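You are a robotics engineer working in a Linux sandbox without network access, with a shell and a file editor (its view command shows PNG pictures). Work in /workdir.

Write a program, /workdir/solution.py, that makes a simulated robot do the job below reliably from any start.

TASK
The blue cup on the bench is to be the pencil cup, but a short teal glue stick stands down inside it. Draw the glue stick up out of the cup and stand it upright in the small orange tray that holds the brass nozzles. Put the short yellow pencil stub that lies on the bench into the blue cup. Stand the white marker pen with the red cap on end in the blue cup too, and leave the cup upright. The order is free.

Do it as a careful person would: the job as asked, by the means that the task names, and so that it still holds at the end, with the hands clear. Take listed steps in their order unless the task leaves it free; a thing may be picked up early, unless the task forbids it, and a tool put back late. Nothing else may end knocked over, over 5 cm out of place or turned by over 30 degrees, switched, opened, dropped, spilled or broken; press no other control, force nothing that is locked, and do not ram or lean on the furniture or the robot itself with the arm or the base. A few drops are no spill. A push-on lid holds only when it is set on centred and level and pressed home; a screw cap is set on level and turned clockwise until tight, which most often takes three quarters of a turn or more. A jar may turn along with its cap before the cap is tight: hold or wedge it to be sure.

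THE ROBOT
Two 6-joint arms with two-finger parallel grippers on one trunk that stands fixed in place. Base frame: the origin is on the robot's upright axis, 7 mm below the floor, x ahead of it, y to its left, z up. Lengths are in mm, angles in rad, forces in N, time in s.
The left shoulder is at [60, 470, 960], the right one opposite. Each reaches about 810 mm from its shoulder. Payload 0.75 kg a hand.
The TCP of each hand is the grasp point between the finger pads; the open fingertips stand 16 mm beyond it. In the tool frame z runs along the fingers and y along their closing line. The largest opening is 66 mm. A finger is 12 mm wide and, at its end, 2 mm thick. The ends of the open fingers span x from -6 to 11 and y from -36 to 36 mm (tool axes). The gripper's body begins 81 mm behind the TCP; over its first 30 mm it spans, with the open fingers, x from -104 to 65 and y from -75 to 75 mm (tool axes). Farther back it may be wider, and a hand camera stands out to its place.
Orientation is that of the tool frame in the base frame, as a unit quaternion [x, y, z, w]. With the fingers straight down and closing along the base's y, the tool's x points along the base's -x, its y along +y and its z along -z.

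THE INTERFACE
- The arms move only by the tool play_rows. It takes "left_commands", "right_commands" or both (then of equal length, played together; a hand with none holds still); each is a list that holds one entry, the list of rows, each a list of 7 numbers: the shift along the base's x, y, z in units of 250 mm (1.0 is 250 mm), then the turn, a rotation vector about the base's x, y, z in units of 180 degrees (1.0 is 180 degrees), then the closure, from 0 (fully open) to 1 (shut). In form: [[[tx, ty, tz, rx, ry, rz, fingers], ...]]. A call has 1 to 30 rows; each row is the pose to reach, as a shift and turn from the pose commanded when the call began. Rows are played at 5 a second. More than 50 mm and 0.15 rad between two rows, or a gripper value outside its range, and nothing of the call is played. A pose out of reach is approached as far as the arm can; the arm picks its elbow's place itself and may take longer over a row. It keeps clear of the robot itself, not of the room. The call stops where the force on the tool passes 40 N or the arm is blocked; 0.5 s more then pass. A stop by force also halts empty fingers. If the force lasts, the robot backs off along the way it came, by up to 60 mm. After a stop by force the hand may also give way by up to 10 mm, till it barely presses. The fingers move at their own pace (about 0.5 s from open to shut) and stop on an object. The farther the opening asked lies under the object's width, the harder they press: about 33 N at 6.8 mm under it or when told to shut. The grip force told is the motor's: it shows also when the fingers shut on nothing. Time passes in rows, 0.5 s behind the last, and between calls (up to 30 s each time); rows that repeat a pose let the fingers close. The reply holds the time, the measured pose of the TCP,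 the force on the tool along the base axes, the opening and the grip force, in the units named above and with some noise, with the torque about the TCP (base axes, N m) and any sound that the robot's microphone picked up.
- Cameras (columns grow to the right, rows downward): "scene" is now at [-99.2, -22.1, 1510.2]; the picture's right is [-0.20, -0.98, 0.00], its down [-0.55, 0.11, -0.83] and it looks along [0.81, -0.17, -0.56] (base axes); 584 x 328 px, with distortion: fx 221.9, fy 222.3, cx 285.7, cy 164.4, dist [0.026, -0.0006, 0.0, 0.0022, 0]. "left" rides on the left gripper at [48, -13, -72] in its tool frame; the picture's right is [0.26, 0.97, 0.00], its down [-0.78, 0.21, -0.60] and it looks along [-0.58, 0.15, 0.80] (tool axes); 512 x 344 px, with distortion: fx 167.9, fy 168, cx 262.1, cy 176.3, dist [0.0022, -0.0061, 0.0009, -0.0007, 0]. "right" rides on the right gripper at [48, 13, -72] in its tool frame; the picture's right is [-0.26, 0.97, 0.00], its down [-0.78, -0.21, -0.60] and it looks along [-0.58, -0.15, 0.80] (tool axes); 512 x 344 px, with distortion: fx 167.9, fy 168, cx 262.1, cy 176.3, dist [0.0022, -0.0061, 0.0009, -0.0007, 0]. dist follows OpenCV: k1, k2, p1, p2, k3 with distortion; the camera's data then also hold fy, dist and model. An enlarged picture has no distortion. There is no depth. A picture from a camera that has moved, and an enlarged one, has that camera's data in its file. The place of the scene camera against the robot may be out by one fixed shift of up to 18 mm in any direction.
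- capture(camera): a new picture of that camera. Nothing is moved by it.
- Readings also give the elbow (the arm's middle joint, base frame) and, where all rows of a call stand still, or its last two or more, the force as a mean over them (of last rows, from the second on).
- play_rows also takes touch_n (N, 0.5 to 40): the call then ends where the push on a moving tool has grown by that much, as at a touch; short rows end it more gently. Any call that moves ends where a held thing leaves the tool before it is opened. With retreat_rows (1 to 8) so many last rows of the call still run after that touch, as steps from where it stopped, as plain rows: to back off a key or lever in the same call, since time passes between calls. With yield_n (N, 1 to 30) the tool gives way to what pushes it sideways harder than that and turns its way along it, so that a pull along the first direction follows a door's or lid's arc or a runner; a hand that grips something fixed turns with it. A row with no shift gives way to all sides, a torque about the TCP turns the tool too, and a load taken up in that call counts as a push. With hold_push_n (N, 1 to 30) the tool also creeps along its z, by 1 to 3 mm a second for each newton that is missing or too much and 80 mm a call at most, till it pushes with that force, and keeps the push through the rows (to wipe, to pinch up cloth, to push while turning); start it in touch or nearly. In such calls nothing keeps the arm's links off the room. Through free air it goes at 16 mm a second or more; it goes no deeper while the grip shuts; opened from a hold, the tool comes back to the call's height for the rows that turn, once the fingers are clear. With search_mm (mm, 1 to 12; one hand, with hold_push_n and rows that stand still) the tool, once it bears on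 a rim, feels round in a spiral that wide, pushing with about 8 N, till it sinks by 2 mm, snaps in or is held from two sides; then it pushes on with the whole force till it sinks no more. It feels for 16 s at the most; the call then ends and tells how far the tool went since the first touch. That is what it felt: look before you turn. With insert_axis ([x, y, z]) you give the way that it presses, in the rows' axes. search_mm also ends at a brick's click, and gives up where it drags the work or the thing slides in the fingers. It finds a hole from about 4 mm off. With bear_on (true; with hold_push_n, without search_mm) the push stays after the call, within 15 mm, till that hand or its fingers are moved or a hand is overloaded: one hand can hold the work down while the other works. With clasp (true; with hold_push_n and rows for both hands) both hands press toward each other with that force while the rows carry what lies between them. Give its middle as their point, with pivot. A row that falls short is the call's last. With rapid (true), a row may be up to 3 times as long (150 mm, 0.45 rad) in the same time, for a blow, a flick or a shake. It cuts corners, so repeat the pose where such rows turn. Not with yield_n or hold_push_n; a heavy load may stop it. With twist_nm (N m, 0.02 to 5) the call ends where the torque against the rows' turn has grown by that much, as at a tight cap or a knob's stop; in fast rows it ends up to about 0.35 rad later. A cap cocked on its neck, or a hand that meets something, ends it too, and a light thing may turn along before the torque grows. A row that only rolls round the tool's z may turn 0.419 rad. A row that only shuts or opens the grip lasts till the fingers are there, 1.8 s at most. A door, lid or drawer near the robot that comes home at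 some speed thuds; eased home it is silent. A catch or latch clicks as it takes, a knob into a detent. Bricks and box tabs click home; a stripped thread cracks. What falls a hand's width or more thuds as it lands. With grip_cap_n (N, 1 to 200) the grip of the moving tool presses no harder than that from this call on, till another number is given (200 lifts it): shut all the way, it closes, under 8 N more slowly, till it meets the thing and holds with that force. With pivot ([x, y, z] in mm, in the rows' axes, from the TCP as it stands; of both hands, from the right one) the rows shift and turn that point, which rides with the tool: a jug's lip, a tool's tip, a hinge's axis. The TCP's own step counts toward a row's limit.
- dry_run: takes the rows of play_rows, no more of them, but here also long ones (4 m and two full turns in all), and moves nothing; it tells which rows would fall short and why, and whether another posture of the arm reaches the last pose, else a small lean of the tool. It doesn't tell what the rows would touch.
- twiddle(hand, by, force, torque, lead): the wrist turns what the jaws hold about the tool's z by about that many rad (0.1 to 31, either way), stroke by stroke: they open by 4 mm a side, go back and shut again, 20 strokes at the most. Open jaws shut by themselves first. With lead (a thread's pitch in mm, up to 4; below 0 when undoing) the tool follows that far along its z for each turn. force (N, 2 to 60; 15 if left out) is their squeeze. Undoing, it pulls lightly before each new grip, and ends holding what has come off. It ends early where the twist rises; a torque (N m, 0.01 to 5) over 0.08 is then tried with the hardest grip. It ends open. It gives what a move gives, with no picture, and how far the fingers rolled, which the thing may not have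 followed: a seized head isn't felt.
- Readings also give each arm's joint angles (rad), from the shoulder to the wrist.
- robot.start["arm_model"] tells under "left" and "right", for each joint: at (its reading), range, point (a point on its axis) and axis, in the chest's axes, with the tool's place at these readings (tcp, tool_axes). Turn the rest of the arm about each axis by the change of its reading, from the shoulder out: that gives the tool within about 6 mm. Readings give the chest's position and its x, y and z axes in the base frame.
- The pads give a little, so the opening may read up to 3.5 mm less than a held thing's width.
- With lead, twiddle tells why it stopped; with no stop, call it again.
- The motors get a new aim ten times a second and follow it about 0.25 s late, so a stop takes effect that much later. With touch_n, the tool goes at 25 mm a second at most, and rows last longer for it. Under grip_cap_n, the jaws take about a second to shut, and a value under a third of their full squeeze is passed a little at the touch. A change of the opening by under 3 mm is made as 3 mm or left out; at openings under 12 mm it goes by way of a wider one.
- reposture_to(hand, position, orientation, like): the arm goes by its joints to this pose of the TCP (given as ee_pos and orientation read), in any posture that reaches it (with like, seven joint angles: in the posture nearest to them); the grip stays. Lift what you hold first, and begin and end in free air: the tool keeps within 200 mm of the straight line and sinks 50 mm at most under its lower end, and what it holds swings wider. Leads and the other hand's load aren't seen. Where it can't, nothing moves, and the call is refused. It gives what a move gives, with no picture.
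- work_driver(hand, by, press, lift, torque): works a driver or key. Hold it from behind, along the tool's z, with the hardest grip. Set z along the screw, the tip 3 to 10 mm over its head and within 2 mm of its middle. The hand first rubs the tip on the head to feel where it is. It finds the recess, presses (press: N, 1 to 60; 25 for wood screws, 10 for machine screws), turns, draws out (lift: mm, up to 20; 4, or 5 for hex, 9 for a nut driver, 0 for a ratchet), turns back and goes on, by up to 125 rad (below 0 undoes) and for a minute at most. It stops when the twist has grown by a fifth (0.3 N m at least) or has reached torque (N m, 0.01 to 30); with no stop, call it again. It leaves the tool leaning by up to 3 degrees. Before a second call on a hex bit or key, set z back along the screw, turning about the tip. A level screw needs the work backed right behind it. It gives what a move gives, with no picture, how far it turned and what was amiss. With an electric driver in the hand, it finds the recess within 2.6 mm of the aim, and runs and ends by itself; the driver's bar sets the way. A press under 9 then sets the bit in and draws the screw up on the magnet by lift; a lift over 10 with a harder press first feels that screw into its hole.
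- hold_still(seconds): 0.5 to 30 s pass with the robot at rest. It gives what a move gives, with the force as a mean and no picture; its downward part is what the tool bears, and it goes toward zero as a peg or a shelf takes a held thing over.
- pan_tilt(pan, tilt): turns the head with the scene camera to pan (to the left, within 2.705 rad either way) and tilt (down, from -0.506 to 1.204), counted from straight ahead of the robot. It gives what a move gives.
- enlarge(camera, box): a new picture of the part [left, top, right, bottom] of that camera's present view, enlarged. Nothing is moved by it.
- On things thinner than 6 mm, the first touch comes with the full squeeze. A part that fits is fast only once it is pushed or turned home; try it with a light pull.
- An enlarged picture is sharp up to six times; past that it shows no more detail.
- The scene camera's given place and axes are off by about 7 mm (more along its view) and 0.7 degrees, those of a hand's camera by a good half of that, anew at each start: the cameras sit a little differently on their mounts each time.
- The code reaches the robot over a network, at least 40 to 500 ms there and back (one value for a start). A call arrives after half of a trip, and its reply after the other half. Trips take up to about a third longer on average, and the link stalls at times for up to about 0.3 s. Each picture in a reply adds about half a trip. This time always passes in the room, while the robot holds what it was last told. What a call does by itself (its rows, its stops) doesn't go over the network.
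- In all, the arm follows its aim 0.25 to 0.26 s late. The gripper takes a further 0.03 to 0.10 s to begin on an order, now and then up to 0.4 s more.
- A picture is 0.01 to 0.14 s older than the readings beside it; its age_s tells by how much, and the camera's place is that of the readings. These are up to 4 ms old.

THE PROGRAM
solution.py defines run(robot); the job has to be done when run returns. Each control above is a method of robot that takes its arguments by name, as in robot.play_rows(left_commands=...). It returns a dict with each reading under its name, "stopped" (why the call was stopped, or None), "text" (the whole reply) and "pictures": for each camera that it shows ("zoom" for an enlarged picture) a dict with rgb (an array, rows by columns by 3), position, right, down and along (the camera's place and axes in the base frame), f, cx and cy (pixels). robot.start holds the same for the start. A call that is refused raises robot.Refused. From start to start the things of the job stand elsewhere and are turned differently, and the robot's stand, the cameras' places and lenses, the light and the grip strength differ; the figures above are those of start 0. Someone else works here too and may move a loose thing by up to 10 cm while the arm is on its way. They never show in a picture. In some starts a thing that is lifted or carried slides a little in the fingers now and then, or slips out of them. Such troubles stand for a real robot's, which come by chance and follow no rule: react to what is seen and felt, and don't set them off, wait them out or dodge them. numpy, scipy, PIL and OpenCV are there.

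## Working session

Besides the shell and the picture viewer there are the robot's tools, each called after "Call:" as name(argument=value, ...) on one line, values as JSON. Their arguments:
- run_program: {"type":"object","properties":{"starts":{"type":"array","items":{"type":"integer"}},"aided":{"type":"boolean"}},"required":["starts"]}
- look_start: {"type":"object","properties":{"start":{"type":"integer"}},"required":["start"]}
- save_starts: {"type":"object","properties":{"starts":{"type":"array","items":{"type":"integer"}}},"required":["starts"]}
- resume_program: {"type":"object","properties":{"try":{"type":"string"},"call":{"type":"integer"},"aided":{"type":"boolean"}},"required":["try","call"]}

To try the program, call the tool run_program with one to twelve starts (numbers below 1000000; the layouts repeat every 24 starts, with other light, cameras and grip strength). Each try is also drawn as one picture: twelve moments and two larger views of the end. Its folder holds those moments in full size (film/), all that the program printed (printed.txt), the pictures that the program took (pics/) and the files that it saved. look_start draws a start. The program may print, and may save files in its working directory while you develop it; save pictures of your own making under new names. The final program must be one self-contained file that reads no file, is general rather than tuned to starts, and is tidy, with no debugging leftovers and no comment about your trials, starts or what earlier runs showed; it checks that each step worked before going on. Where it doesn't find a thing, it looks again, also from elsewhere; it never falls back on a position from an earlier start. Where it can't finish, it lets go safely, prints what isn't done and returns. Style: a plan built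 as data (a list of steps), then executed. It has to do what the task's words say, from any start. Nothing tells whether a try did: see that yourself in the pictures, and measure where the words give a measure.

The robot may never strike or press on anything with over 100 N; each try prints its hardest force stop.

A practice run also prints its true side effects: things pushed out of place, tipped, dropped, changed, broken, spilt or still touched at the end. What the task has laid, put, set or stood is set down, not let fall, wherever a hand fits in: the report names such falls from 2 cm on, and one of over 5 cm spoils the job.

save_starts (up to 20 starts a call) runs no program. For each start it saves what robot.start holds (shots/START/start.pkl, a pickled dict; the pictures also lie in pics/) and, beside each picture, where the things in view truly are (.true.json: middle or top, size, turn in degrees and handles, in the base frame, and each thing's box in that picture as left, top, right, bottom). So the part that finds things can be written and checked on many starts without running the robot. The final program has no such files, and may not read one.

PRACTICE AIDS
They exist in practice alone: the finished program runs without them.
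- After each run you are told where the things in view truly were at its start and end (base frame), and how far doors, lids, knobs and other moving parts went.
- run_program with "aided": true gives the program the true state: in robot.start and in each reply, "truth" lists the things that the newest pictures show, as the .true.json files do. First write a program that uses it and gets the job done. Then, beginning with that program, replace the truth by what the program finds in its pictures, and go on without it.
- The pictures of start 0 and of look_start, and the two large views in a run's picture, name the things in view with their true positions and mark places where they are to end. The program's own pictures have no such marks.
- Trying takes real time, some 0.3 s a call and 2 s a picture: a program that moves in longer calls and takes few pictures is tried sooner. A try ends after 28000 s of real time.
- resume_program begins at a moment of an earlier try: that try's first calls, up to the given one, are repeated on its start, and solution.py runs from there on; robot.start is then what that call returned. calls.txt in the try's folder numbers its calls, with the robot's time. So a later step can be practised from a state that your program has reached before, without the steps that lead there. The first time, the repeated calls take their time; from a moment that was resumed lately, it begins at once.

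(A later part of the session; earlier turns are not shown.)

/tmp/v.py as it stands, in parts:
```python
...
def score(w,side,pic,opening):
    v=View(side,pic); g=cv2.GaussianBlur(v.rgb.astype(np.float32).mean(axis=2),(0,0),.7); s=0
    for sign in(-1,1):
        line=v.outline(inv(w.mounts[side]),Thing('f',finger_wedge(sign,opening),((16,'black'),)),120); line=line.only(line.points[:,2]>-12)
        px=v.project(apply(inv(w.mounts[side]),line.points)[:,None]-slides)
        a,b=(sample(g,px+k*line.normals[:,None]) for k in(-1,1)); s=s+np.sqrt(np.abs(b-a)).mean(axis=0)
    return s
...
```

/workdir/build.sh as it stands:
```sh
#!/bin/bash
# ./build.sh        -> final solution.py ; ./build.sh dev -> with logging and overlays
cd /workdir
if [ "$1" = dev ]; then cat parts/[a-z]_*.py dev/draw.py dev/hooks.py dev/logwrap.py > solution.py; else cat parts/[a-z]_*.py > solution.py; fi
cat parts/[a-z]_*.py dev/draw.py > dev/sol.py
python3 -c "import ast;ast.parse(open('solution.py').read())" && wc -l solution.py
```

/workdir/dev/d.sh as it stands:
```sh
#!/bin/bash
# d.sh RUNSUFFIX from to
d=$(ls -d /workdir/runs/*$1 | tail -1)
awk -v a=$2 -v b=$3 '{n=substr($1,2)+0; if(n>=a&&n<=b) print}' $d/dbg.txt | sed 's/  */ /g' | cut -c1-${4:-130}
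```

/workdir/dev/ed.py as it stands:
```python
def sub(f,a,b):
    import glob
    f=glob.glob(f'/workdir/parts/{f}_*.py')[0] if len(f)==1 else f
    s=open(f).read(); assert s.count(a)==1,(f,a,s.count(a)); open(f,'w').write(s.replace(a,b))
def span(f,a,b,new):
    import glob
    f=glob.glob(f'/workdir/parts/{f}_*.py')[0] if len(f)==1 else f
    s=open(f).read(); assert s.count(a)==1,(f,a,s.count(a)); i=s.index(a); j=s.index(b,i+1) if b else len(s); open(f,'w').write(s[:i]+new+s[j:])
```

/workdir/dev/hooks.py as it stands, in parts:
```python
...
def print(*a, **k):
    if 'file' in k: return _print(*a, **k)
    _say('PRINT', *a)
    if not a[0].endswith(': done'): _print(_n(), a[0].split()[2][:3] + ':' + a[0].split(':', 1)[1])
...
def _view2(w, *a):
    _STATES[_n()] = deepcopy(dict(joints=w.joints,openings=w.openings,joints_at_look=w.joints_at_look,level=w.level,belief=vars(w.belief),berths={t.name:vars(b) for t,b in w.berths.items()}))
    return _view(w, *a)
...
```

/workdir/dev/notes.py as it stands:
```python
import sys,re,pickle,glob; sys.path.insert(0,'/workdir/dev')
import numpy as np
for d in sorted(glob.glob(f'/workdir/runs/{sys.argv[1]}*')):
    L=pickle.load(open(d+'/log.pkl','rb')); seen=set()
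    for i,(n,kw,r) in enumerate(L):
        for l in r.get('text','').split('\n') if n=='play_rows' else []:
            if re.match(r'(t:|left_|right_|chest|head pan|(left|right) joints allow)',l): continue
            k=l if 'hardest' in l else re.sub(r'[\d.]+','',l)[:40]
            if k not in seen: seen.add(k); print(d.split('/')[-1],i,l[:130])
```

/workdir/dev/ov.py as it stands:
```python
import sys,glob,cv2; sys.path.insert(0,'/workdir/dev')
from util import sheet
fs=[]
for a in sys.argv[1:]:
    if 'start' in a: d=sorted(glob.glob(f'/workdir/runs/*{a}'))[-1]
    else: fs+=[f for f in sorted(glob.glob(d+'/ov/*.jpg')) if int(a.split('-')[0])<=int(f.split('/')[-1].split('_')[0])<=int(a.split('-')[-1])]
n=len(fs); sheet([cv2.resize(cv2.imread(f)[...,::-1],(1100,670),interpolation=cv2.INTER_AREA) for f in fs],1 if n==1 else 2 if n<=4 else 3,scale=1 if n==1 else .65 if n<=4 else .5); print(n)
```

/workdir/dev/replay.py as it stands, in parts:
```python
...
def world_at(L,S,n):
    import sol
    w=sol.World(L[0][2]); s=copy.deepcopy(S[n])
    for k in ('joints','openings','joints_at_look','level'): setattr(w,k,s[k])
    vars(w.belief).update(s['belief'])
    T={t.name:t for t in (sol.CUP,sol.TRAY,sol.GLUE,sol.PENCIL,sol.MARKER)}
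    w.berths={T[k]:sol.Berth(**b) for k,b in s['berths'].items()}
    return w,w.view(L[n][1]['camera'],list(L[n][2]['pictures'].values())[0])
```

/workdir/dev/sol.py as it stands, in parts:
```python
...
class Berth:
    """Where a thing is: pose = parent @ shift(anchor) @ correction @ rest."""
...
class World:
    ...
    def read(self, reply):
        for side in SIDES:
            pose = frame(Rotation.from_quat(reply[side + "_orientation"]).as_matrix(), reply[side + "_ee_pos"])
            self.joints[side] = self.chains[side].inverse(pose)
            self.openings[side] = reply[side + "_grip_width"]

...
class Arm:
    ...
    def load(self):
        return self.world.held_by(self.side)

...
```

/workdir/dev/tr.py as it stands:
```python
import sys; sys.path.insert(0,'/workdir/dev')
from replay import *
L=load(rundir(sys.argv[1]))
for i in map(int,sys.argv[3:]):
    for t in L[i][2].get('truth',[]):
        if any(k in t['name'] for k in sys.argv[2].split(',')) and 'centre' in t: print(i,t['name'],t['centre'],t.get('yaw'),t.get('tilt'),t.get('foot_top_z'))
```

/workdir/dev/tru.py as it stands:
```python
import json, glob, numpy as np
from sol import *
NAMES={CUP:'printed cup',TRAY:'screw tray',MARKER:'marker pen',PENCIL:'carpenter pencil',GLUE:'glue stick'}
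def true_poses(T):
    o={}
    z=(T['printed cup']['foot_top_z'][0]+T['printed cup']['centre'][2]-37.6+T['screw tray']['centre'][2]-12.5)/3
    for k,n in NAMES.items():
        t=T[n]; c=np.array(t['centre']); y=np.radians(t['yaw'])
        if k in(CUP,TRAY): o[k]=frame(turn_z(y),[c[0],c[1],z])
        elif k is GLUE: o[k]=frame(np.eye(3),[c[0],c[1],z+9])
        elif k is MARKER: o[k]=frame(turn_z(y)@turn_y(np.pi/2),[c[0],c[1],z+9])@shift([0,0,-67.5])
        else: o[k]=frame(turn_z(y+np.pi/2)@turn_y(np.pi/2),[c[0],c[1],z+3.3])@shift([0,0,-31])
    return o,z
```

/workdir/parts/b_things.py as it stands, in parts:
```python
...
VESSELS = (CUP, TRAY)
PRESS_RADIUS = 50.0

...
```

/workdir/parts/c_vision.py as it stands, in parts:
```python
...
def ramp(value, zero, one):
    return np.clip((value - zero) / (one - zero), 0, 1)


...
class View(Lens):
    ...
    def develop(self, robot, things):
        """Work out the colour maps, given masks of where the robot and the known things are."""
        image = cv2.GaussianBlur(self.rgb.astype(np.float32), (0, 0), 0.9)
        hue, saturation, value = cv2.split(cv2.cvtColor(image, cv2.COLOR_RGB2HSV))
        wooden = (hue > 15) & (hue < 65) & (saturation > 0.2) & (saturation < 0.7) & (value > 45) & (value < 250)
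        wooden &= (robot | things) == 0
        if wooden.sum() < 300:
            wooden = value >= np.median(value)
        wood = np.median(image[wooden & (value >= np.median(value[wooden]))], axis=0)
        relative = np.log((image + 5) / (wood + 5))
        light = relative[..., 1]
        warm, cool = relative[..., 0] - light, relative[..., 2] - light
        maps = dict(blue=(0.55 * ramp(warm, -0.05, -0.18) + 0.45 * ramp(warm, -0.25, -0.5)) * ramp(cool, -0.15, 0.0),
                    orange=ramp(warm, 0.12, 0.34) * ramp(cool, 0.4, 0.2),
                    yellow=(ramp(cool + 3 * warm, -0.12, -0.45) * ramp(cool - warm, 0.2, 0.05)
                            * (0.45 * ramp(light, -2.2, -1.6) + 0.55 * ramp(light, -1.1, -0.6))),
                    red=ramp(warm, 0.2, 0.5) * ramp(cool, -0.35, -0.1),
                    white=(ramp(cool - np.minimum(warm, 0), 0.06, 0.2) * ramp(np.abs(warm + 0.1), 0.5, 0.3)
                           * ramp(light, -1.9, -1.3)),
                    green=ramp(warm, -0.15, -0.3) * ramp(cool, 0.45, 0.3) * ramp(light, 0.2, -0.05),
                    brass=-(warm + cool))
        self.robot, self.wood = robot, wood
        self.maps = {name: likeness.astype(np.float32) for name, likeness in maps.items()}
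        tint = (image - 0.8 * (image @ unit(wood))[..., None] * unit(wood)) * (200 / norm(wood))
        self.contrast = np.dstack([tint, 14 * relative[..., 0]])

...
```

```bash
cd /workdir; cat > /tmp/e.py <<'E'
import sys; sys.path.insert(0,'/workdir/dev')
from ed import *
sub('c','ramp(warm, -0.15, -0.3) * ramp(cool, 0.45, 0.3) * ramp(light, 0.2, -0.05)','ramp(warm + np.abs(cool), -0.05, -0.2) * ramp(cool, 0.45, 0.3) * ramp(light, 0.2, -0.05)')
sub('b','PRESS_RADIUS = 50.0','PRESS_RADIUS = 55.0')
E
python3 /tmp/e.py; ./build.sh dev; sed '/    v=w.view(.scene.,P\[3\]); ok=e.seek_in/,/rep((t.name,j)/d' dev/findtest.py > /tmp/f.py; python3 /tmp/f.py | cut -c1-2,16- | tr '\n' ' '; echo; while pgrep -f plantest >/dev/null; do sleep 2; done; cat /tmp/p.txt
```

```text
1633 solution.py
24 [-8. -5.] 25 [-3. -9.] 26 [-18.  -7.] 27 [-25.   4.] 28 [-19.   0.] 29 [-19.   6.] 30 [-15.  -3.] 31 [-13.  -7.] 32 [-17.  -2.] 33 [-16.  -6.] 34 [-19.  18.] 35 [-14.  -5.] 36 [-11.  -7.] 37 [-31.  -9.] 38 [-12.  -1.] 39 [ -8. -11.] 40 [-14.   4.] 41 [-11.  -5.] 42 [-22.  -2.] 43 [-16.  -4.] 44 [ -9. -12.] 45 [-14.  -5.] 46 [-19.  -4.] 47 [ -6. -10.] 
24 | l  0.4 u0f0 b45 s  0 e1.16/1.84 | l  4.8 u1f0 b30 s -5 e1.69/0.89 l0.42 z10 | r  4.4 u1f0 b35 s -6 e1.33/1.12 0.2
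25 | l  1.3 u0f0 b40 s  0 e1.02/1.09 | r  1.3 u1f0 b35 s  0 e1.44/1.13 l0.30 z10 | r 15.1 u0f1 b20 s 25 e0.86/1.10 0.2
26 | l  0.3 u0f0 b50 s  0 e1.14/1.67 | l  1.2 u0f0 b35 s  0 e1.46/0.99 l0.30 z10 | r  0.9 u0f0 b35 s  0 e1.60/1.06 0.3
27 | l  0.6 u0f0 b45 s  0 e1.08/1.77 | r  1.1 u1f0 b35 s  0 e1.58/1.17 l0.30 z10 | r  1.9 u0f0 b30 s  6 e1.54/1.13 0.2
28 | l  0.2 u0f0 b50 s  0 e1.19/1.74 | l  2.8 u1f0 b35 s  2 e0.84/1.08 l0.30 z10 | r  0.7 u0f0 b35 s  0 e1.32/1.08 0.2
29 | l  0.6 u0f0 b45 s  0 e1.10/1.42 | l  3.3 u1f0 b35 s  0 e0.93/0.82 l0.30 z10 | r 20.3 u1f0 b20 s-25 e0.68/1.09 0.6
30 | l  0.5 u0f0 b45 s  0 e1.12/1.82 | l  9.1 u1f1 b30 s -2 e1.88/0.84 l0.42 z10 | r  7.0 u1f0 b30 s 13 e0.83/1.02 0.5
31 | l  0.1 u0f0 b50 s  0 e1.24/1.58 | l  2.4 u0f0 b30 s -2 e1.48/1.08 l0.42 z10 | l  4.1 u1f0 b35 s -6 e1.41/1.44 0.2
32 | l  0.4 u0f0 b45 s  0 e1.17/1.89 | r  1.1 u1f0 b35 s  0 e1.38/1.04 l0.30 z10 | r  5.0 u1f0 b30 s  6 e1.77/1.17 0.2
33 | l  0.1 u0f0 b55 s  0 e1.19/1.79 | l  6.3 u0f0 b30 s -2 e2.08/1.15 l0.42 z10 | r  3.9 u0f0 b35 s  0 e1.32/0.76 0.4
34 | l  0.5 u0f0 b45 s  0 e1.11/1.66 | l  7.8 u1f0 b35 s  5 e1.73/0.84 l0.30 z10 | r  4.1 u1f0 b35 s  0 e1.33/1.24 0.2
35 | l  0.4 u0f0 b45 s  0 e1.14/1.61 | l  2.0 u0f0 b35 s  0 e1.35/0.89 l0.30 z10 | r  4.9 u1f0 b30 s  6 e1.57/1.19 0.2
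36 | l  0.3 u0f0 b45 s  0 e1.18/1.55 | l  1.5 u0f0 b35 s  0 e1.08/0.95 l0.30 z10 | r  1.1 u0f0 b35 s -6 e1.25/1.06 0.2
37 | l  0.8 u0f0 b40 s  0 e1.09/1.12 | l 10.9 u0f0 b30 s  0 e1.20/0.86 l0.30 z10 | r  6.8 u1f1 b35 s -0 e1.21/1.11 0.2
38 | l  0.2 u0f0 b50 s  0 e1.24/1.88 | l  1.1 u1f0 b35 s  0 e2.06/1.11 l0.30 z10 | r 10.4 u0f0 b20 s-19 e0.72/1.08 0.3
39 | r  0.2 u0f0 b45 s  0 e1.28/1.09 | r  2.1 u0f0 b35 s -2 e0.93/1.08 l0.30 z10 | r  3.5 u0f0 b25 s-13 e1.03/1.16 0.2
40 | l  0.6 u0f0 b45 s  0 e1.08/1.57 | r  1.1 u1f0 b35 s  0 e1.30/1.09 l0.30 z10 | r  3.8 u1f0 b35 s  0 e1.30/1.36 0.3
41 | l  0.7 u0f0 b45 s  0 e1.08/1.70 | l  4.6 u0f0 b35 s  0 e1.73/0.73 l0.30 z10 | r 10.5 u0f0 b20 s 19 e0.71/1.11 0.6
42 | l  0.6 u0f0 b45 s  0 e1.11/1.56 | l  3.9 u1f0 b35 s  0 e1.95/0.79 l0.30 z10 | r  0.7 u0f0 b35 s  0 e1.57/1.15 0.6
43 | l  0.8 u0f0 b45 s  0 e1.05/1.67 | r  2.9 u0f0 b35 s  0 e0.83/1.00 l0.30 z10 | r  5.9 u1f0 b30 s -6 e1.70/1.10 0.2
44 | r  0.0 u0f0 b75 s  0 e2.14/1.67 | r  1.1 u0f0 b35 s  0 e1.62/2.38 l0.30 z10 | r  0.9 u0f0 b35 s  0 e2.79/1.81 0.2
45 | l  0.5 u0f0 b45 s  0 e1.10/1.66 | r  1.2 u1f0 b35 s  0 e1.40/1.12 l0.30 z10 | r  6.2 u1f0 b35 s-13 e1.33/1.44 0.2
46 | l  0.7 u0f0 b45 s  0 e1.07/1.56 | l  4.7 u0f0 b35 s  0 e1.52/0.73 l0.30 z10 | r  2.9 u0f0 b30 s 13 e0.94/1.12 0.5
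47 | l  0.2 u0f0 b50 s  0 e1.24/1.75 | r  9.6 u1f1 b30 s -0 e1.53/0.83 l0.30 z10 | r  0.7 u0f0 b35 s  0 e1.40/1.12 0.5
```

```bash
cd /workdir; cat > dev/score.py <<'E'
"""one line per aided run: final truth of the three rods, bench error, moves, stops"""
import sys,re,pickle,glob
import numpy as np
for d in sorted(glob.glob(f'/workdir/runs/{sys.argv[1]}*'),key=lambda d:int(d.split('start')[1])):
    L=pickle.load(open(d+'/log.pkl','rb')); T={}; notes=[]
    for i,(n,kw,r) in enumerate(L):
        for t in r.get('truth',[]):
            if 'size' in t and 'centre' in t: T[t['name']]=t
        for l in r.get('text','').split('\n') if n=='play_rows' else []:
            if not re.match(r'(t:|left_|right_|chest|head pan|(left|right) joints allow|stops so|hardest)',l): notes.append(f'{i} {l[:70]}')
    g=open(d+'/dbg.txt').read(); b=re.findall(r'bench (\d+\.\d)',g)
    out=d.split('start')[1]
    if 'printed cup' in T:
        out+=f" dz {float(b[-1])-T['printed cup']['foot_top_z'][0]:.0f} tilts "+' '.join(str(T.get(k,{}).get('tilt')) for k in('glue stick','carpenter pencil','marker pen'))
    print(out,'grips',*re.findall(r'grip \w+ 0 -> ([\d.]+)',g),'|',' ; '.join(notes[:4]))
E
```

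```text
(no output)
```

Call:
run_program(starts=[0,1,5,6,9,10,11,12], aided=true)

```text
start 0: the program crashed; ended at 269 s after 155 calls; force stops 0; side effects: none; picture: runs/013_start0/film.png
truly, at the start (base frame, mm): glue stick middle [531.0, 19.0, 925.0], turned -132.0 degrees; screw tray top [539.0, 292.0, 870.0], turned 125.0 degrees; carpenter pencil middle [502.0, 121.0, 871.0], turned -121.0 degrees; printed cup middle [531.0, 19.0, 905.0], turned -132.0 degrees; marker pen middle [629.0, -151.0, 876.0], turned 36.0 degrees; screw tray middle [539.0, 292.0, 880.0], turned 125.0 degrees; ball bearing middle [627.0, 108.0, 871.0], turned -132.0 degrees
truly, at the end (base frame, mm): glue stick middle [542.0, 261.0, 920.0], turned -159.0 degrees; screw tray top [539.0, 292.0, 870.0], turned 125.0 degrees; carpenter pencil middle [545.0, 8.0, 906.0], turned 52.0 degrees; printed cup middle [532.0, 19.0, 905.0], turned -133.0 degrees; marker pen middle [519.0, 31.0, 944.0], turned 83.0 degrees; screw tray middle [539.0, 292.0, 880.0], turned 125.0 degrees
truly, parts that move: press ram slides from 0 (shut) to 62 (open) mm: -0 at the start, -0 to -0 on the way, -0 at the end; press lever turns from 0 (shut) to 110 (open) degrees: -0 at the start, -0 to -0 on the way, -0 at the end
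Traceback (most recent call last):
  File "solution.py", line 1633, in run
    _pickle.dump(w.log, open('log.pkl', 'wb')); _pickle.dump(_STATES, open('states.pkl', 'wb'))
                                                ~~~~~~~~~~~~^^^^^^^^^^^^^^^^^^^^^^^^^^^^^^^^^^^
_pickle.PicklingError: Can't pickle <class '<run_path>.Cup'>: import of module '<run_path>' failed

start 1: the program crashed; ended at 228 s after 178 calls; force stops 0; side effects: none; picture: runs/013_start1/film.png
truly, at the start (base frame, mm): glue stick middle [525.0, -45.0, 915.0], turned -131.0 degrees; screw tray top [496.0, 184.0, 861.0], turned -123.0 degrees; carpenter pencil middle [398.0, 53.0, 861.0], turned -53.0 degrees; printed cup middle [525.0, -45.0, 896.0], turned -131.0 degrees; marker pen middle [646.0, -197.0, 867.0], turned 117.0 degrees; screw tray middle [496.0, 184.0, 870.0], turned -123.0 degrees; ball bearing middle [618.0, 47.0, 861.0], turned -131.0 degrees
truly, at the end (base frame, mm): glue stick middle [525.0, 199.0, 910.0], turned -37.0 degrees; screw tray top [496.0, 184.0, 861.0], turned -123.0 degrees; carpenter pencil middle [541.0, -33.0, 898.0], turned 128.0 degrees; printed cup middle [526.0, -45.0, 896.0], turned -131.0 degrees; marker pen middle [517.0, -49.0, 935.0], turned 152.0 degrees; brass nozzle middle [496.0, 199.0, 866.0], turned -133.0 degrees; brass nozzle middle [483.0, 178.0, 866.0], turned -133.0 degrees; screw tray middle [496.0, 184.0, 870.0], turned -123.0 degrees; press ram middle [695.0, 337.0, 1021.0], slid to -0.0 (shut 0.0, open 62.0)
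truly, parts that move: press ram slides from 0 (shut) to 62 (open) mm: -0 at the start, -0 to -0 on the way, -0 at the end; press lever turns from 0 (shut) to 110 (open) degrees: -0 at the start, -0 to -0 on the way, -0 at the end
81 pen: the pencil stub is not where it was
Traceback (most recent call last):
  File "solution.py", line 1633, in run
    _pickle.dump(w.log, open('log.pkl', 'wb')); _pickle.dump(_STATES, open('states.pkl', 'wb'))
                                                ~~~~~~~~~~~~^^^^^^^^^^^^^^^^^^^^^^^^^^^^^^^^^^^
_pickle.PicklingError: Can't pickle <class '<run_path>.Cup'>: import of module '<run_path>' failed

start 5: the program crashed; ended at 163 s after 141 calls; force stops 0; side effects: none; picture: runs/013_start5/film.png
truly, at the start (base frame, mm): glue stick middle [551.0, 20.0, 919.0], turned -95.0 degrees; screw tray top [407.0, 248.0, 864.0], turned -78.0 degrees; carpenter pencil middle [385.0, 143.0, 865.0], turned -10.0 degrees; printed cup middle [551.0, 20.0, 899.0], turned -95.0 degrees; marker pen middle [638.0, -82.0, 870.0], turned -33.0 degrees; brass nozzle middle [403.0, 234.0, 869.0], turned -88.0 degrees; brass nozzle middle [398.0, 259.0, 869.0], turned -88.0 degrees; screw tray middle [407.0, 248.0, 874.0], turned -78.0 degrees; press ram middle [468.0, 429.0, 1024.0], slid to -0.0 (shut 0.0, open 62.0); press lever middle [509.0, 468.0, 1121.0], turned to -0.0 degrees (shut 0.0, open 110.0); sanding block middle [547.0, 302.0, 876.0], turned -95.0 degrees; ball bearing middle [573.0, 149.0, 865.0], turned -95.0 degrees; printed wheel middle [589.0, 217.0, 867.0], turned -95.0 degrees; ball bearing middle [613.0, 145.0, 865.0], turned -95.0 degrees; cleaning cloth middle [295.0, 295.0, 727.0], its own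 corners [[300.0, 408.0, 648.0], [281.0, 181.0, 656.0], [294.0, 188.0, 656.0], [306.0, 415.0, 663.0]], 9% lying open
truly, at the end (base frame, mm): glue stick middle [419.0, 279.0, 914.0], turned 50.0 degrees; screw tray top [408.0, 248.0, 864.0], turned -78.0 degrees; carpenter pencil middle [388.0, 142.0, 865.0], turned -12.0 degrees; printed cup middle [551.0, 20.0, 899.0], turned -95.0 degrees; marker pen middle [715.0, -79.0, 870.0], turned -24.0 degrees; press ram middle [468.0, 429.0, 1024.0], slid to -0.0 (shut 0.0, open 62.0); press lever middle [509.0, 468.0, 1121.0], turned to -0.0 degrees (shut 0.0, open 110.0); brass nozzle middle [398.0, 259.0, 869.0], turned -88.0 degrees; screw tray middle [408.0, 248.0, 874.0], turned -78.0 degrees; brass nozzle middle [403.0, 234.0, 869.0], turned -88.0 degrees; sanding block middle [547.0, 302.0, 876.0], turned -95.0 degrees; cleaning cloth middle [295.0, 295.0, 727.0], its own corners [[300.0, 408.0, 648.0], [281.0, 181.0, 656.0], [294.0, 188.0, 656.0], [306.0, 415.0, 663.0]], 9% lying open; steel cup middle [637.0, 414.0, 891.0], turned -95.0 degrees
truly, parts that move: press ram slides from 0 (shut) to 62 (open) mm: -0 at the start, -0 to -0 on the way, -0 at the end; press lever turns from 0 (shut) to 110 (open) degrees: -0 at the start, -0 to -0 on the way, -0 at the end
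92 pen: the hand can't bring the pencil stub into the cup
96 pen: the hand can't bring the pencil stub into the cup
97 pen: the hand can't bring the pencil stub into the cup
98 pen: the hand can't bring the pencil stub into the cup
99 pen: the hand can't bring the pencil stub into the cup
100 pen: the hand can't bring the pencil stub into the cup
101 pen: the hand can't bring the pencil stub into the cup
102 pen: the hand can't bring the pencil stub into the cup
120 mar: the marker pen is not where it was
127 mar: no hand gets at the marker pen
129 mar: no hand gets at the marker pen
131 mar: no hand gets at the marker pen
133 mar: no hand gets at the marker pen
135 mar: no hand gets at the marker pen
137 mar: no hand gets at the marker pen
139 mar: no hand gets at the marker pen
141 pen: NOT done, the hand can't bring the pencil stub into the cup
141 mar: NOT done, no hand gets at the marker pen
Traceback (most recent call last):
  File "solution.py", line 1633, in run
    _pickle.dump(w.log, open('log.pkl', 'wb')); _pickle.dump(_STATES, open('states.pkl', 'wb'))
                                                ~~~~~~~~~~~~^^^^^^^^^^^^^^^^^^^^^^^^^^^^^^^^^^^
_pickle.PicklingError: Can't pickle <class '<run_path>.Cup'>: import of module '<run_path>' failed

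start 6: the program crashed; ended at 262 s after 158 calls; force stops 0; side effects: none; picture: runs/013_start6/film.png
truly, at the start (base frame, mm): glue stick middle [547.0, 23.0, 927.0], turned -129.0 degrees; screw tray top [538.0, 267.0, 872.0], turned 63.0 degrees; carpenter pencil middle [433.0, 115.0, 873.0], turned -136.0 degrees; printed cup middle [547.0, 23.0, 907.0], turned -129.0 degrees; marker pen middle [567.0, -138.0, 878.0], turned 117.0 degrees; screw tray middle [538.0, 267.0, 882.0], turned 63.0 degrees; ball bearing middle [638.0, 117.0, 873.0], turned -129.0 degrees; ball bearing middle [669.0, 91.0, 873.0], turned -129.0 degrees
truly, at the end (base frame, mm): glue stick middle [534.0, 300.0, 922.0], turned -7.0 degrees; screw tray top [539.0, 267.0, 872.0], turned 62.0 degrees; carpenter pencil middle [557.0, 8.0, 908.0], turned 26.0 degrees; printed cup middle [549.0, 24.0, 907.0], turned -128.0 degrees; marker pen middle [536.0, 34.0, 946.0], turned -50.0 degrees; screw tray middle [539.0, 267.0, 882.0], turned 62.0 degrees; brass nozzle middle [551.0, 275.0, 877.0], turned 52.0 degrees; brass nozzle middle [539.0, 252.0, 877.0], turned 52.0 degrees; press ram middle [709.0, 408.0, 1032.0], slid to -0.0 (shut 0.0, open 62.0)
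truly, parts that move: press ram slides from 0 (shut) to 62 (open) mm: -0 at the start, -0 to -0 on the way, -0 at the end; press lever turns from 0 (shut) to 110 (open) degrees: -0 at the start, -0 to -0 on the way, -0 at the end
Traceback (most recent call last):
  File "solution.py", line 1633, in run
    _pickle.dump(w.log, open('log.pkl', 'wb')); _pickle.dump(_STATES, open('states.pkl', 'wb'))
                                                ~~~~~~~~~~~~^^^^^^^^^^^^^^^^^^^^^^^^^^^^^^^^^^^
_pickle.PicklingError: Can't pickle <class '<run_path>.Cup'>: import of module '<run_path>' failed

start 9: the program crashed; ended at 293 s after 173 calls; force stops 1, the hardest at 40 N; side effects: none; picture: runs/013_start9/film.png
truly, at the start (base frame, mm): glue stick middle [550.0, 89.0, 919.0], turned -132.0 degrees; screw tray top [505.0, 237.0, 864.0], turned 130.0 degrees; carpenter pencil middle [439.0, 186.0, 865.0], turned 60.0 degrees; printed cup middle [550.0, 89.0, 899.0], turned -132.0 degrees; marker pen middle [595.0, -101.0, 870.0], turned -163.0 degrees; screw tray middle [505.0, 237.0, 874.0], turned 130.0 degrees; ball bearing middle [645.0, 178.0, 865.0], turned -132.0 degrees
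truly, at the end (base frame, mm): glue stick middle [508.0, 204.0, 914.0], turned -144.0 degrees; screw tray top [505.0, 237.0, 864.0], turned 130.0 degrees; carpenter pencil middle [562.0, 75.0, 901.0], turned -138.0 degrees; printed cup middle [549.0, 89.0, 899.0], turned -133.0 degrees; marker pen middle [539.0, 99.0, 938.0], turned 59.0 degrees; brass nozzle middle [503.0, 252.0, 869.0], turned 120.0 degrees; screw tray middle [505.0, 237.0, 874.0], turned 130.0 degrees; brass nozzle middle [519.0, 232.0, 869.0], turned 120.0 degrees
truly, parts that move: press ram slides from 0 (shut) to 62 (open) mm: -0 at the start, -0 to -0 on the way, -0 at the end; press lever turns from 0 (shut) to 110 (open) degrees: -0 at the start, -0 to -0 on the way, -0 at the end
119 mar: the marker pen is not where it was
Traceback (most recent call last):
  File "solution.py", line 1633, in run
    _pickle.dump(w.log, open('log.pkl', 'wb')); _pickle.dump(_STATES, open('states.pkl', 'wb'))
                                                ~~~~~~~~~~~~^^^^^^^^^^^^^^^^^^^^^^^^^^^^^^^^^^^
_pickle.PicklingError: Can't pickle <class '<run_path>.Cup'>: import of module '<run_path>' failed

start 10: the program crashed; ended at 549 s after 305 calls; force stops 0; side effects: none; picture: runs/013_start10/film.png
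truly, at the start (base frame, mm): glue stick middle [519.0, -11.0, 917.0], turned -136.0 degrees; screw tray top [579.0, 253.0, 862.0], turned 65.0 degrees; carpenter pencil middle [445.0, 43.0, 863.0], turned -143.0 degrees; printed cup middle [519.0, -11.0, 897.0], turned -136.0 degrees; marker pen middle [620.0, -132.0, 869.0], turned 42.0 degrees; screw tray middle [579.0, 253.0, 872.0], turned 65.0 degrees; ball bearing middle [620.0, 72.0, 863.0], turned -136.0 degrees; ball bearing middle [648.0, 43.0, 863.0], turned -136.0 degrees
truly, at the end (base frame, mm): glue stick middle [576.0, 283.0, 912.0], turned -143.0 degrees; screw tray top [579.0, 253.0, 862.0], turned 65.0 degrees; carpenter pencil middle [536.0, -26.0, 899.0], turned 45.0 degrees; printed cup middle [521.0, -12.0, 897.0], turned -135.0 degrees; marker pen middle [591.0, -103.0, 868.0], turned 44.0 degrees; screw tray middle [579.0, 253.0, 872.0], turned 65.0 degrees
truly, parts that move: press ram slides from 0 (shut) to 62 (open) mm: -0 at the start, -0 to -0 on the way, -0 at the end; press lever turns from 0 (shut) to 110 (open) degrees: -0 at the start, -0 to -0 on the way, -0 at the end
80 pen: the pencil stub is not where it was
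148 mar: the marker pen slipped out of the fingers
171 mar: the right hand doesn't get to its place
192 mar: the right hand doesn't get to its place
234 mar: the right hand doesn't get to its place
249 mar: the right hand doesn't get to its place
264 mar: the right hand doesn't get to its place
279 mar: the right hand doesn't get to its place
294 mar: the right hand doesn't get to its place
305 mar: NOT done, the right hand doesn't get to its place
Traceback (most recent call last):
  File "solution.py", line 1633, in run
    _pickle.dump(w.log, open('log.pkl', 'wb')); _pickle.dump(_STATES, open('states.pkl', 'wb'))
                                                ~~~~~~~~~~~~^^^^^^^^^^^^^^^^^^^^^^^^^^^^^^^^^^^
_pickle.PicklingError: Can't pickle <class '<run_path>.Cup'>: import of module '<run_path>' failed

start 11: the program crashed; ended at 225 s after 179 calls; force stops 0; side effects: none; picture: runs/013_start11/film.png
truly, at the start (base frame, mm): glue stick middle [519.0, -6.0, 910.0], turned -134.0 degrees; screw tray top [580.0, 292.0, 855.0], turned -159.0 degrees; carpenter pencil middle [467.0, 113.0, 856.0], turned 116.0 degrees; printed cup middle [519.0, -6.0, 890.0], turned -134.0 degrees; marker pen middle [609.0, -254.0, 861.0], turned 11.0 degrees; screw tray middle [580.0, 292.0, 865.0], turned -159.0 degrees; ball bearing middle [616.0, 82.0, 856.0], turned -134.0 degrees; ball bearing middle [645.0, 54.0, 856.0], turned -134.0 degrees
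truly, at the end (base frame, mm): glue stick middle [612.0, 286.0, 905.0], turned -90.0 degrees; screw tray top [580.0, 292.0, 855.0], turned -159.0 degrees; carpenter pencil middle [533.0, 8.0, 892.0], turned -48.0 degrees; printed cup middle [519.0, -5.0, 890.0], turned -133.0 degrees; marker pen middle [511.0, -11.0, 929.0], turned 67.0 degrees; brass nozzle middle [566.0, 295.0, 860.0], turned -169.0 degrees; screw tray middle [580.0, 292.0, 865.0], turned -159.0 degrees; brass nozzle middle [589.0, 304.0, 860.0], turned -169.0 degrees
truly, parts that move: press ram slides from 0 (shut) to 62 (open) mm: -0 at the start, -0 to -0 on the way, -0 at the end; press lever turns from 0 (shut) to 110 (open) degrees: -0 at the start, -0 to -0 on the way, -0 at the end
85 pen: the pencil stub is not where it was
Traceback (most recent call last):
  File "solution.py", line 1633, in run
    _pickle.dump(w.log, open('log.pkl', 'wb')); _pickle.dump(_STATES, open('states.pkl', 'wb'))
                                                ~~~~~~~~~~~~^^^^^^^^^^^^^^^^^^^^^^^^^^^^^^^^^^^
_pickle.PicklingError: Can't pickle <class '<run_path>.Cup'>: import of module '<run_path>' failed

start 12: the program crashed; ended at 226 s after 155 calls; force stops 0; side effects: none; picture: runs/013_start12/film.png
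truly, at the start (base frame, mm): glue stick middle [532.0, 23.0, 926.0], turned -134.0 degrees; screw tray top [491.0, 115.0, 872.0], turned -133.0 degrees; carpenter pencil middle [426.0, 30.0, 872.0], turned 110.0 degrees; printed cup middle [532.0, 23.0, 906.0], turned -134.0 degrees; marker pen middle [621.0, -118.0, 878.0], turned -139.0 degrees; screw tray middle [491.0, 115.0, 881.0], turned -133.0 degrees; ball bearing middle [630.0, 109.0, 872.0], turned -134.0 degrees
truly, at the end (base frame, mm): glue stick middle [523.0, 123.0, 921.0], turned -99.0 degrees; screw tray top [491.0, 115.0, 872.0], turned -133.0 degrees; carpenter pencil middle [546.0, 7.0, 908.0], turned -135.0 degrees; printed cup middle [533.0, 23.0, 906.0], turned -134.0 degrees; marker pen middle [523.0, 33.0, 945.0], turned 39.0 degrees
truly, parts that move: press ram slides from 0 (shut) to 62 (open) mm: -0 at the start, -0 to -0 on the way, -0 at the end; press lever turns from 0 (shut) to 110 (open) degrees: -0 at the start, -0 to -0 on the way, -0 at the end
Traceback (most recent call last):
  File "solution.py", line 1633, in run
    _pickle.dump(w.log, open('log.pkl', 'wb')); _pickle.dump(_STATES, open('states.pkl', 'wb'))
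                                                ~~~~~~~~~~~~^^^^^^^^^^^^^^^^^^^^^^^^^^^^^^^^^^^
_pickle.PicklingError: Can't pickle <class '<run_path>.Cup'>: import of module '<run_path>' failed
```

```bash
cd /workdir; python3 dev/score.py 013; for s in 0 1 5 6; do grep mount runs/013_start$s/dbg.txt | tr '\n' ' '; echo; done
```

```text
0 dz 2 tilts 0 64 91 grips 23.1 11.7 15.3 | 
1 dz 4 tilts 0 70 90 grips 23.5 12.0 18.9 | 
5 dz 1 tilts 0 0 18 grips 23.4 12.0 | 
6 dz 2 tilts 0 66 90 grips 23.5 12.0 15.7 | 
9 dz -1 tilts 0 69 90 grips 23.1 11.8 16.6 | 163 stopped in row 4 (right hand): the force on the tool passed its limit 
10 dz 2 tilts 0 72 162 grips 23.2 11.8 15.6 15.6 | 148 stopped in row 6 (right hand): the held thing left the tool; the comma
11 dz -1 tilts 0 69 90 grips 23.7 12.0 15.6 | 
12 dz 1 tilts 0 71 89 grips 23.5 12.0 19.0 | 
[9] mount left [ 0.5 -1.5  3. ] [15] mount right [2.5 0.5 9. ] 
[10] mount left [ 4. -1.  3.] [16] mount right [ 2.5  0.5 -4. ] 
[8] mount left [ 0. -1.  6.] [14] mount right [-2.  -0.5  6. ] 
[9] mount left [ 3.5 -0.5  0. ] [15] mount right [ 2.  1. 10.] 
```

```bash
cd /workdir; cat > /tmp/e.py <<'E'
import sys; sys.path.insert(0,'/workdir/dev')
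from ed import *
D='/workdir/dev/'
for f in('hooks.py','replay.py'): sub(D+f,"{t.name:vars(b) for t,b in w.berths.items()}","{t.name:dict(vars(b),parent=getattr(b.parent,'name',b.parent)) for t,b in w.berths.items()},press=w.press")
sub(D+'replay.py',"sol.Berth(**b)","sol.Berth(**dict(b,parent=T.get(b['parent'],b['parent'])))"); sub(D+'replay.py',"'level'):","'level','press'):")
E
python3 /tmp/e.py; rm runs/013*/states.pkl; dev/d.sh 013_start5 68 96 | grep -v "obs scene"; dev/d.sh 013_start10 132 171 | grep -v "obs scene"; python3 dev/tr.py 013_start10 marker 145 149 150 151 152 153 154 160 165; python3 dev/tr.py 013_start5 pencil 90 91;  python3 dev/ov.py 013_start5 90-91 013_start10 145-147 160-165
```

```text
[71] GRASP pencil stub left 3.7 35.0 slant -35
[72] grip left 35.0 -> 35.3
[74] travel left [378.3 100.1 980.3] [1.03, 0.62, 0.99, -0.41, 1.75, -0.64]
[76] obs left strain 1 tra 0.35/0.95 pen 0.90/1.00 bench 861.0
[77] travel left [378.7 80.3 923.6] [1.03, 0.77, 0.9, -0.37, 1.75, -0.65]
[79] obs left strain 0 pen 1.00/1.00 bench 861.2
[80] line left [382. 98.6 893.8] miss [ 0.6 0.4 -1.6]
[82] obs left strain 1 tra 0.22/0.92 pen 1.00/1.00 bench 861.5
[83] line left [382.8 104. 882.1] miss [ 0.1 0.2 -5.5]
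[84] line left [384.7 110.3 877.9] miss [ 1. 0.8 -1.5]
[85] line left [384.7 110.1 877.8] miss [ 1. 0.6 -1.6]
[86] line left [383.9 110.3 876.4] miss [-0.3 -2. 4.1]
[87] line left [383.7 110.5 877. ] miss [-0.2 0.2 1.6]
[88] grip left 0 -> 12.0
[89] line left [382.1 110.6 900.4] miss [-1.2 0.1 -1.5]
[90] travel left [ 509.2 39.1 1045.9] [0.76, 0.48, 1.12, 0.02, 0.85, 0.16]
[92] obs left strain 2 cup 0.67/0.93 mar 0.65/0.51 pen 0.73/1.00 bench 861.6
[92] PRINT put the pencil stub into the cup: the hand can't bring the pencil stub into the cup
[93] line left [ 506.8 40. 1110.8] miss [-0.6 0.5 4. ]
[95] travel left [ 281. 447.8 1132.1] [0.1, -0.49, 1.8, 0.0, 1.75, 0.0]
[96] PRINT put the pencil stub into the cup: the hand can't bring the pencil stub into the cup
[133] travel right [ 567.1 -182.9 983. ] [0.46, 0.42, 1.37, 0.22, 0.76, 2.77]
[135] obs right strain 3 tra 0.25/1.00 cup 1.00/0.98 mar 1.00/0.97 pen 0.17/0.00 bench 860.8
[136] travel right [ 570.9 -180.2 923.6] [0.45, 0.49, 1.47, 0.35, 0.62, 2.73]
[138] obs right strain 1 cup 0.48/1.00 mar 1.00/0.92 bench 860.9
[139] line right [ 585.5 -166.9 895.9] miss [-1. 0. 1.1]
[141] obs right strain 0 cup 0.38/1.00 mar 0.90/0.91 bench 860.9
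[142] line right [ 591.8 -163.2 886.6] miss [ 0.6 -0.4 -0.1]
[143] line right [ 595.5 -159.7 878.9] miss [-0. -0.7 0.4]
[144] line right [ 598.6 -157.4 875.2] miss [ 0.9 -0.3 3.8]
[145] line right [ 599.7 -156.5 875.6] miss [1.1 0.9 1.4]
[146] grip right 0 -> 15.6
[147] line right [ 598.3 -154.8 893.4] miss [-0.7 0.3 -7.1]
[148] STOP stopped in row 6 (right hand): the held thing left the tool; the commanded pose is now the measured one
[148] PRINT stand the marker pen in the cup: the marker pen slipped out of the fingers
[149] grip right 8.0 -> 7.9
[150] line right [ 574.1 -141.9 1030.4] miss [ 3.1 1.9 16.6]
[152] travel right [ 283. -447.4 1142. ] [0.1, -0.49, 1.8, 0.0, 1.75, 0.0]
[155] adopt marker pen True strain 0 mar 1.00/0.93 [ 567. -176.4 869.8] tilt 90
[155] GRASP marker pen right 3.9 40.0 slant -35
[156] grip right 40.0 -> 40.0
[158] travel right [ 560. -183.1 1000.1] [0.46, 0.41, 1.39, 0.27, 0.8, 2.74]
[160] obs right strain 1 tra 0.48/1.00 cup 1.00/0.98 mar 1.00/0.97 pen 0.18/0.00 bench 860.9
[161] travel right [ 561.6 -179.6 930.2] [0.46, 0.48, 1.47, 0.32, 0.66, 2.69]
[163] obs right strain 0 cup 0.50/1.00 mar 1.00/0.90 bench 861.0
[164] line right [ 579. -166.7 904. ] miss [ 1. -0.9 8.8]
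[166] obs right strain 0 cup 0.45/1.00 mar 1.00/0.90 bench 861.0
[167] line right [ 583.3 -161.9 896.4] miss [ 1.1 -0.4 9.5]
[168] line right [ 584.1 -161.2 898.3] miss [ 1.9 0.3 11.4]
[169] line right [ 582.7 -160.6 896.7] miss [0.5 1. 9.8]
[170] line right [ 582.8 -162.4 895.2] miss [ 0.6 -0.9 8.3]
[171] line right [ 584. -160.7 897.3] miss [ 1.8 0.9 10.4]
[171] PRINT stand the marker pen in the cup: the right hand doesn't get to its place
145 marker pen [620.0, -132.0, 869.0] 42.0 0 [859.0, 878.0]
149 marker pen [609.0, -129.0, 869.0] 45.0 0 [859.0, 878.0]
150 marker pen [609.0, -129.0, 869.0] 45.0 0 [859.0, 878.0]
151 marker pen [609.0, -129.0, 869.0] 45.0 0 [859.0, 878.0]
152 marker pen [609.0, -129.0, 869.0] 45.0 0 [859.0, 878.0]
153 marker pen [609.0, -129.0, 869.0] 45.0 0 [859.0, 878.0]
154 marker pen [609.0, -129.0, 869.0] 45.0 0 [859.0, 878.0]
160 marker pen [609.0, -129.0, 869.0] 45.0 0 [859.0, 878.0]
165 marker pen [609.0, -129.0, 869.0] 45.0 0 [859.0, 878.0]
90 carpenter pencil [508.0, 32.0, 1009.0] 51.0 82 [977.0, 1041.0]
91 carpenter pencil [508.0, 32.0, 1009.0] 51.0 82 [977.0, 1041.0]
5
```

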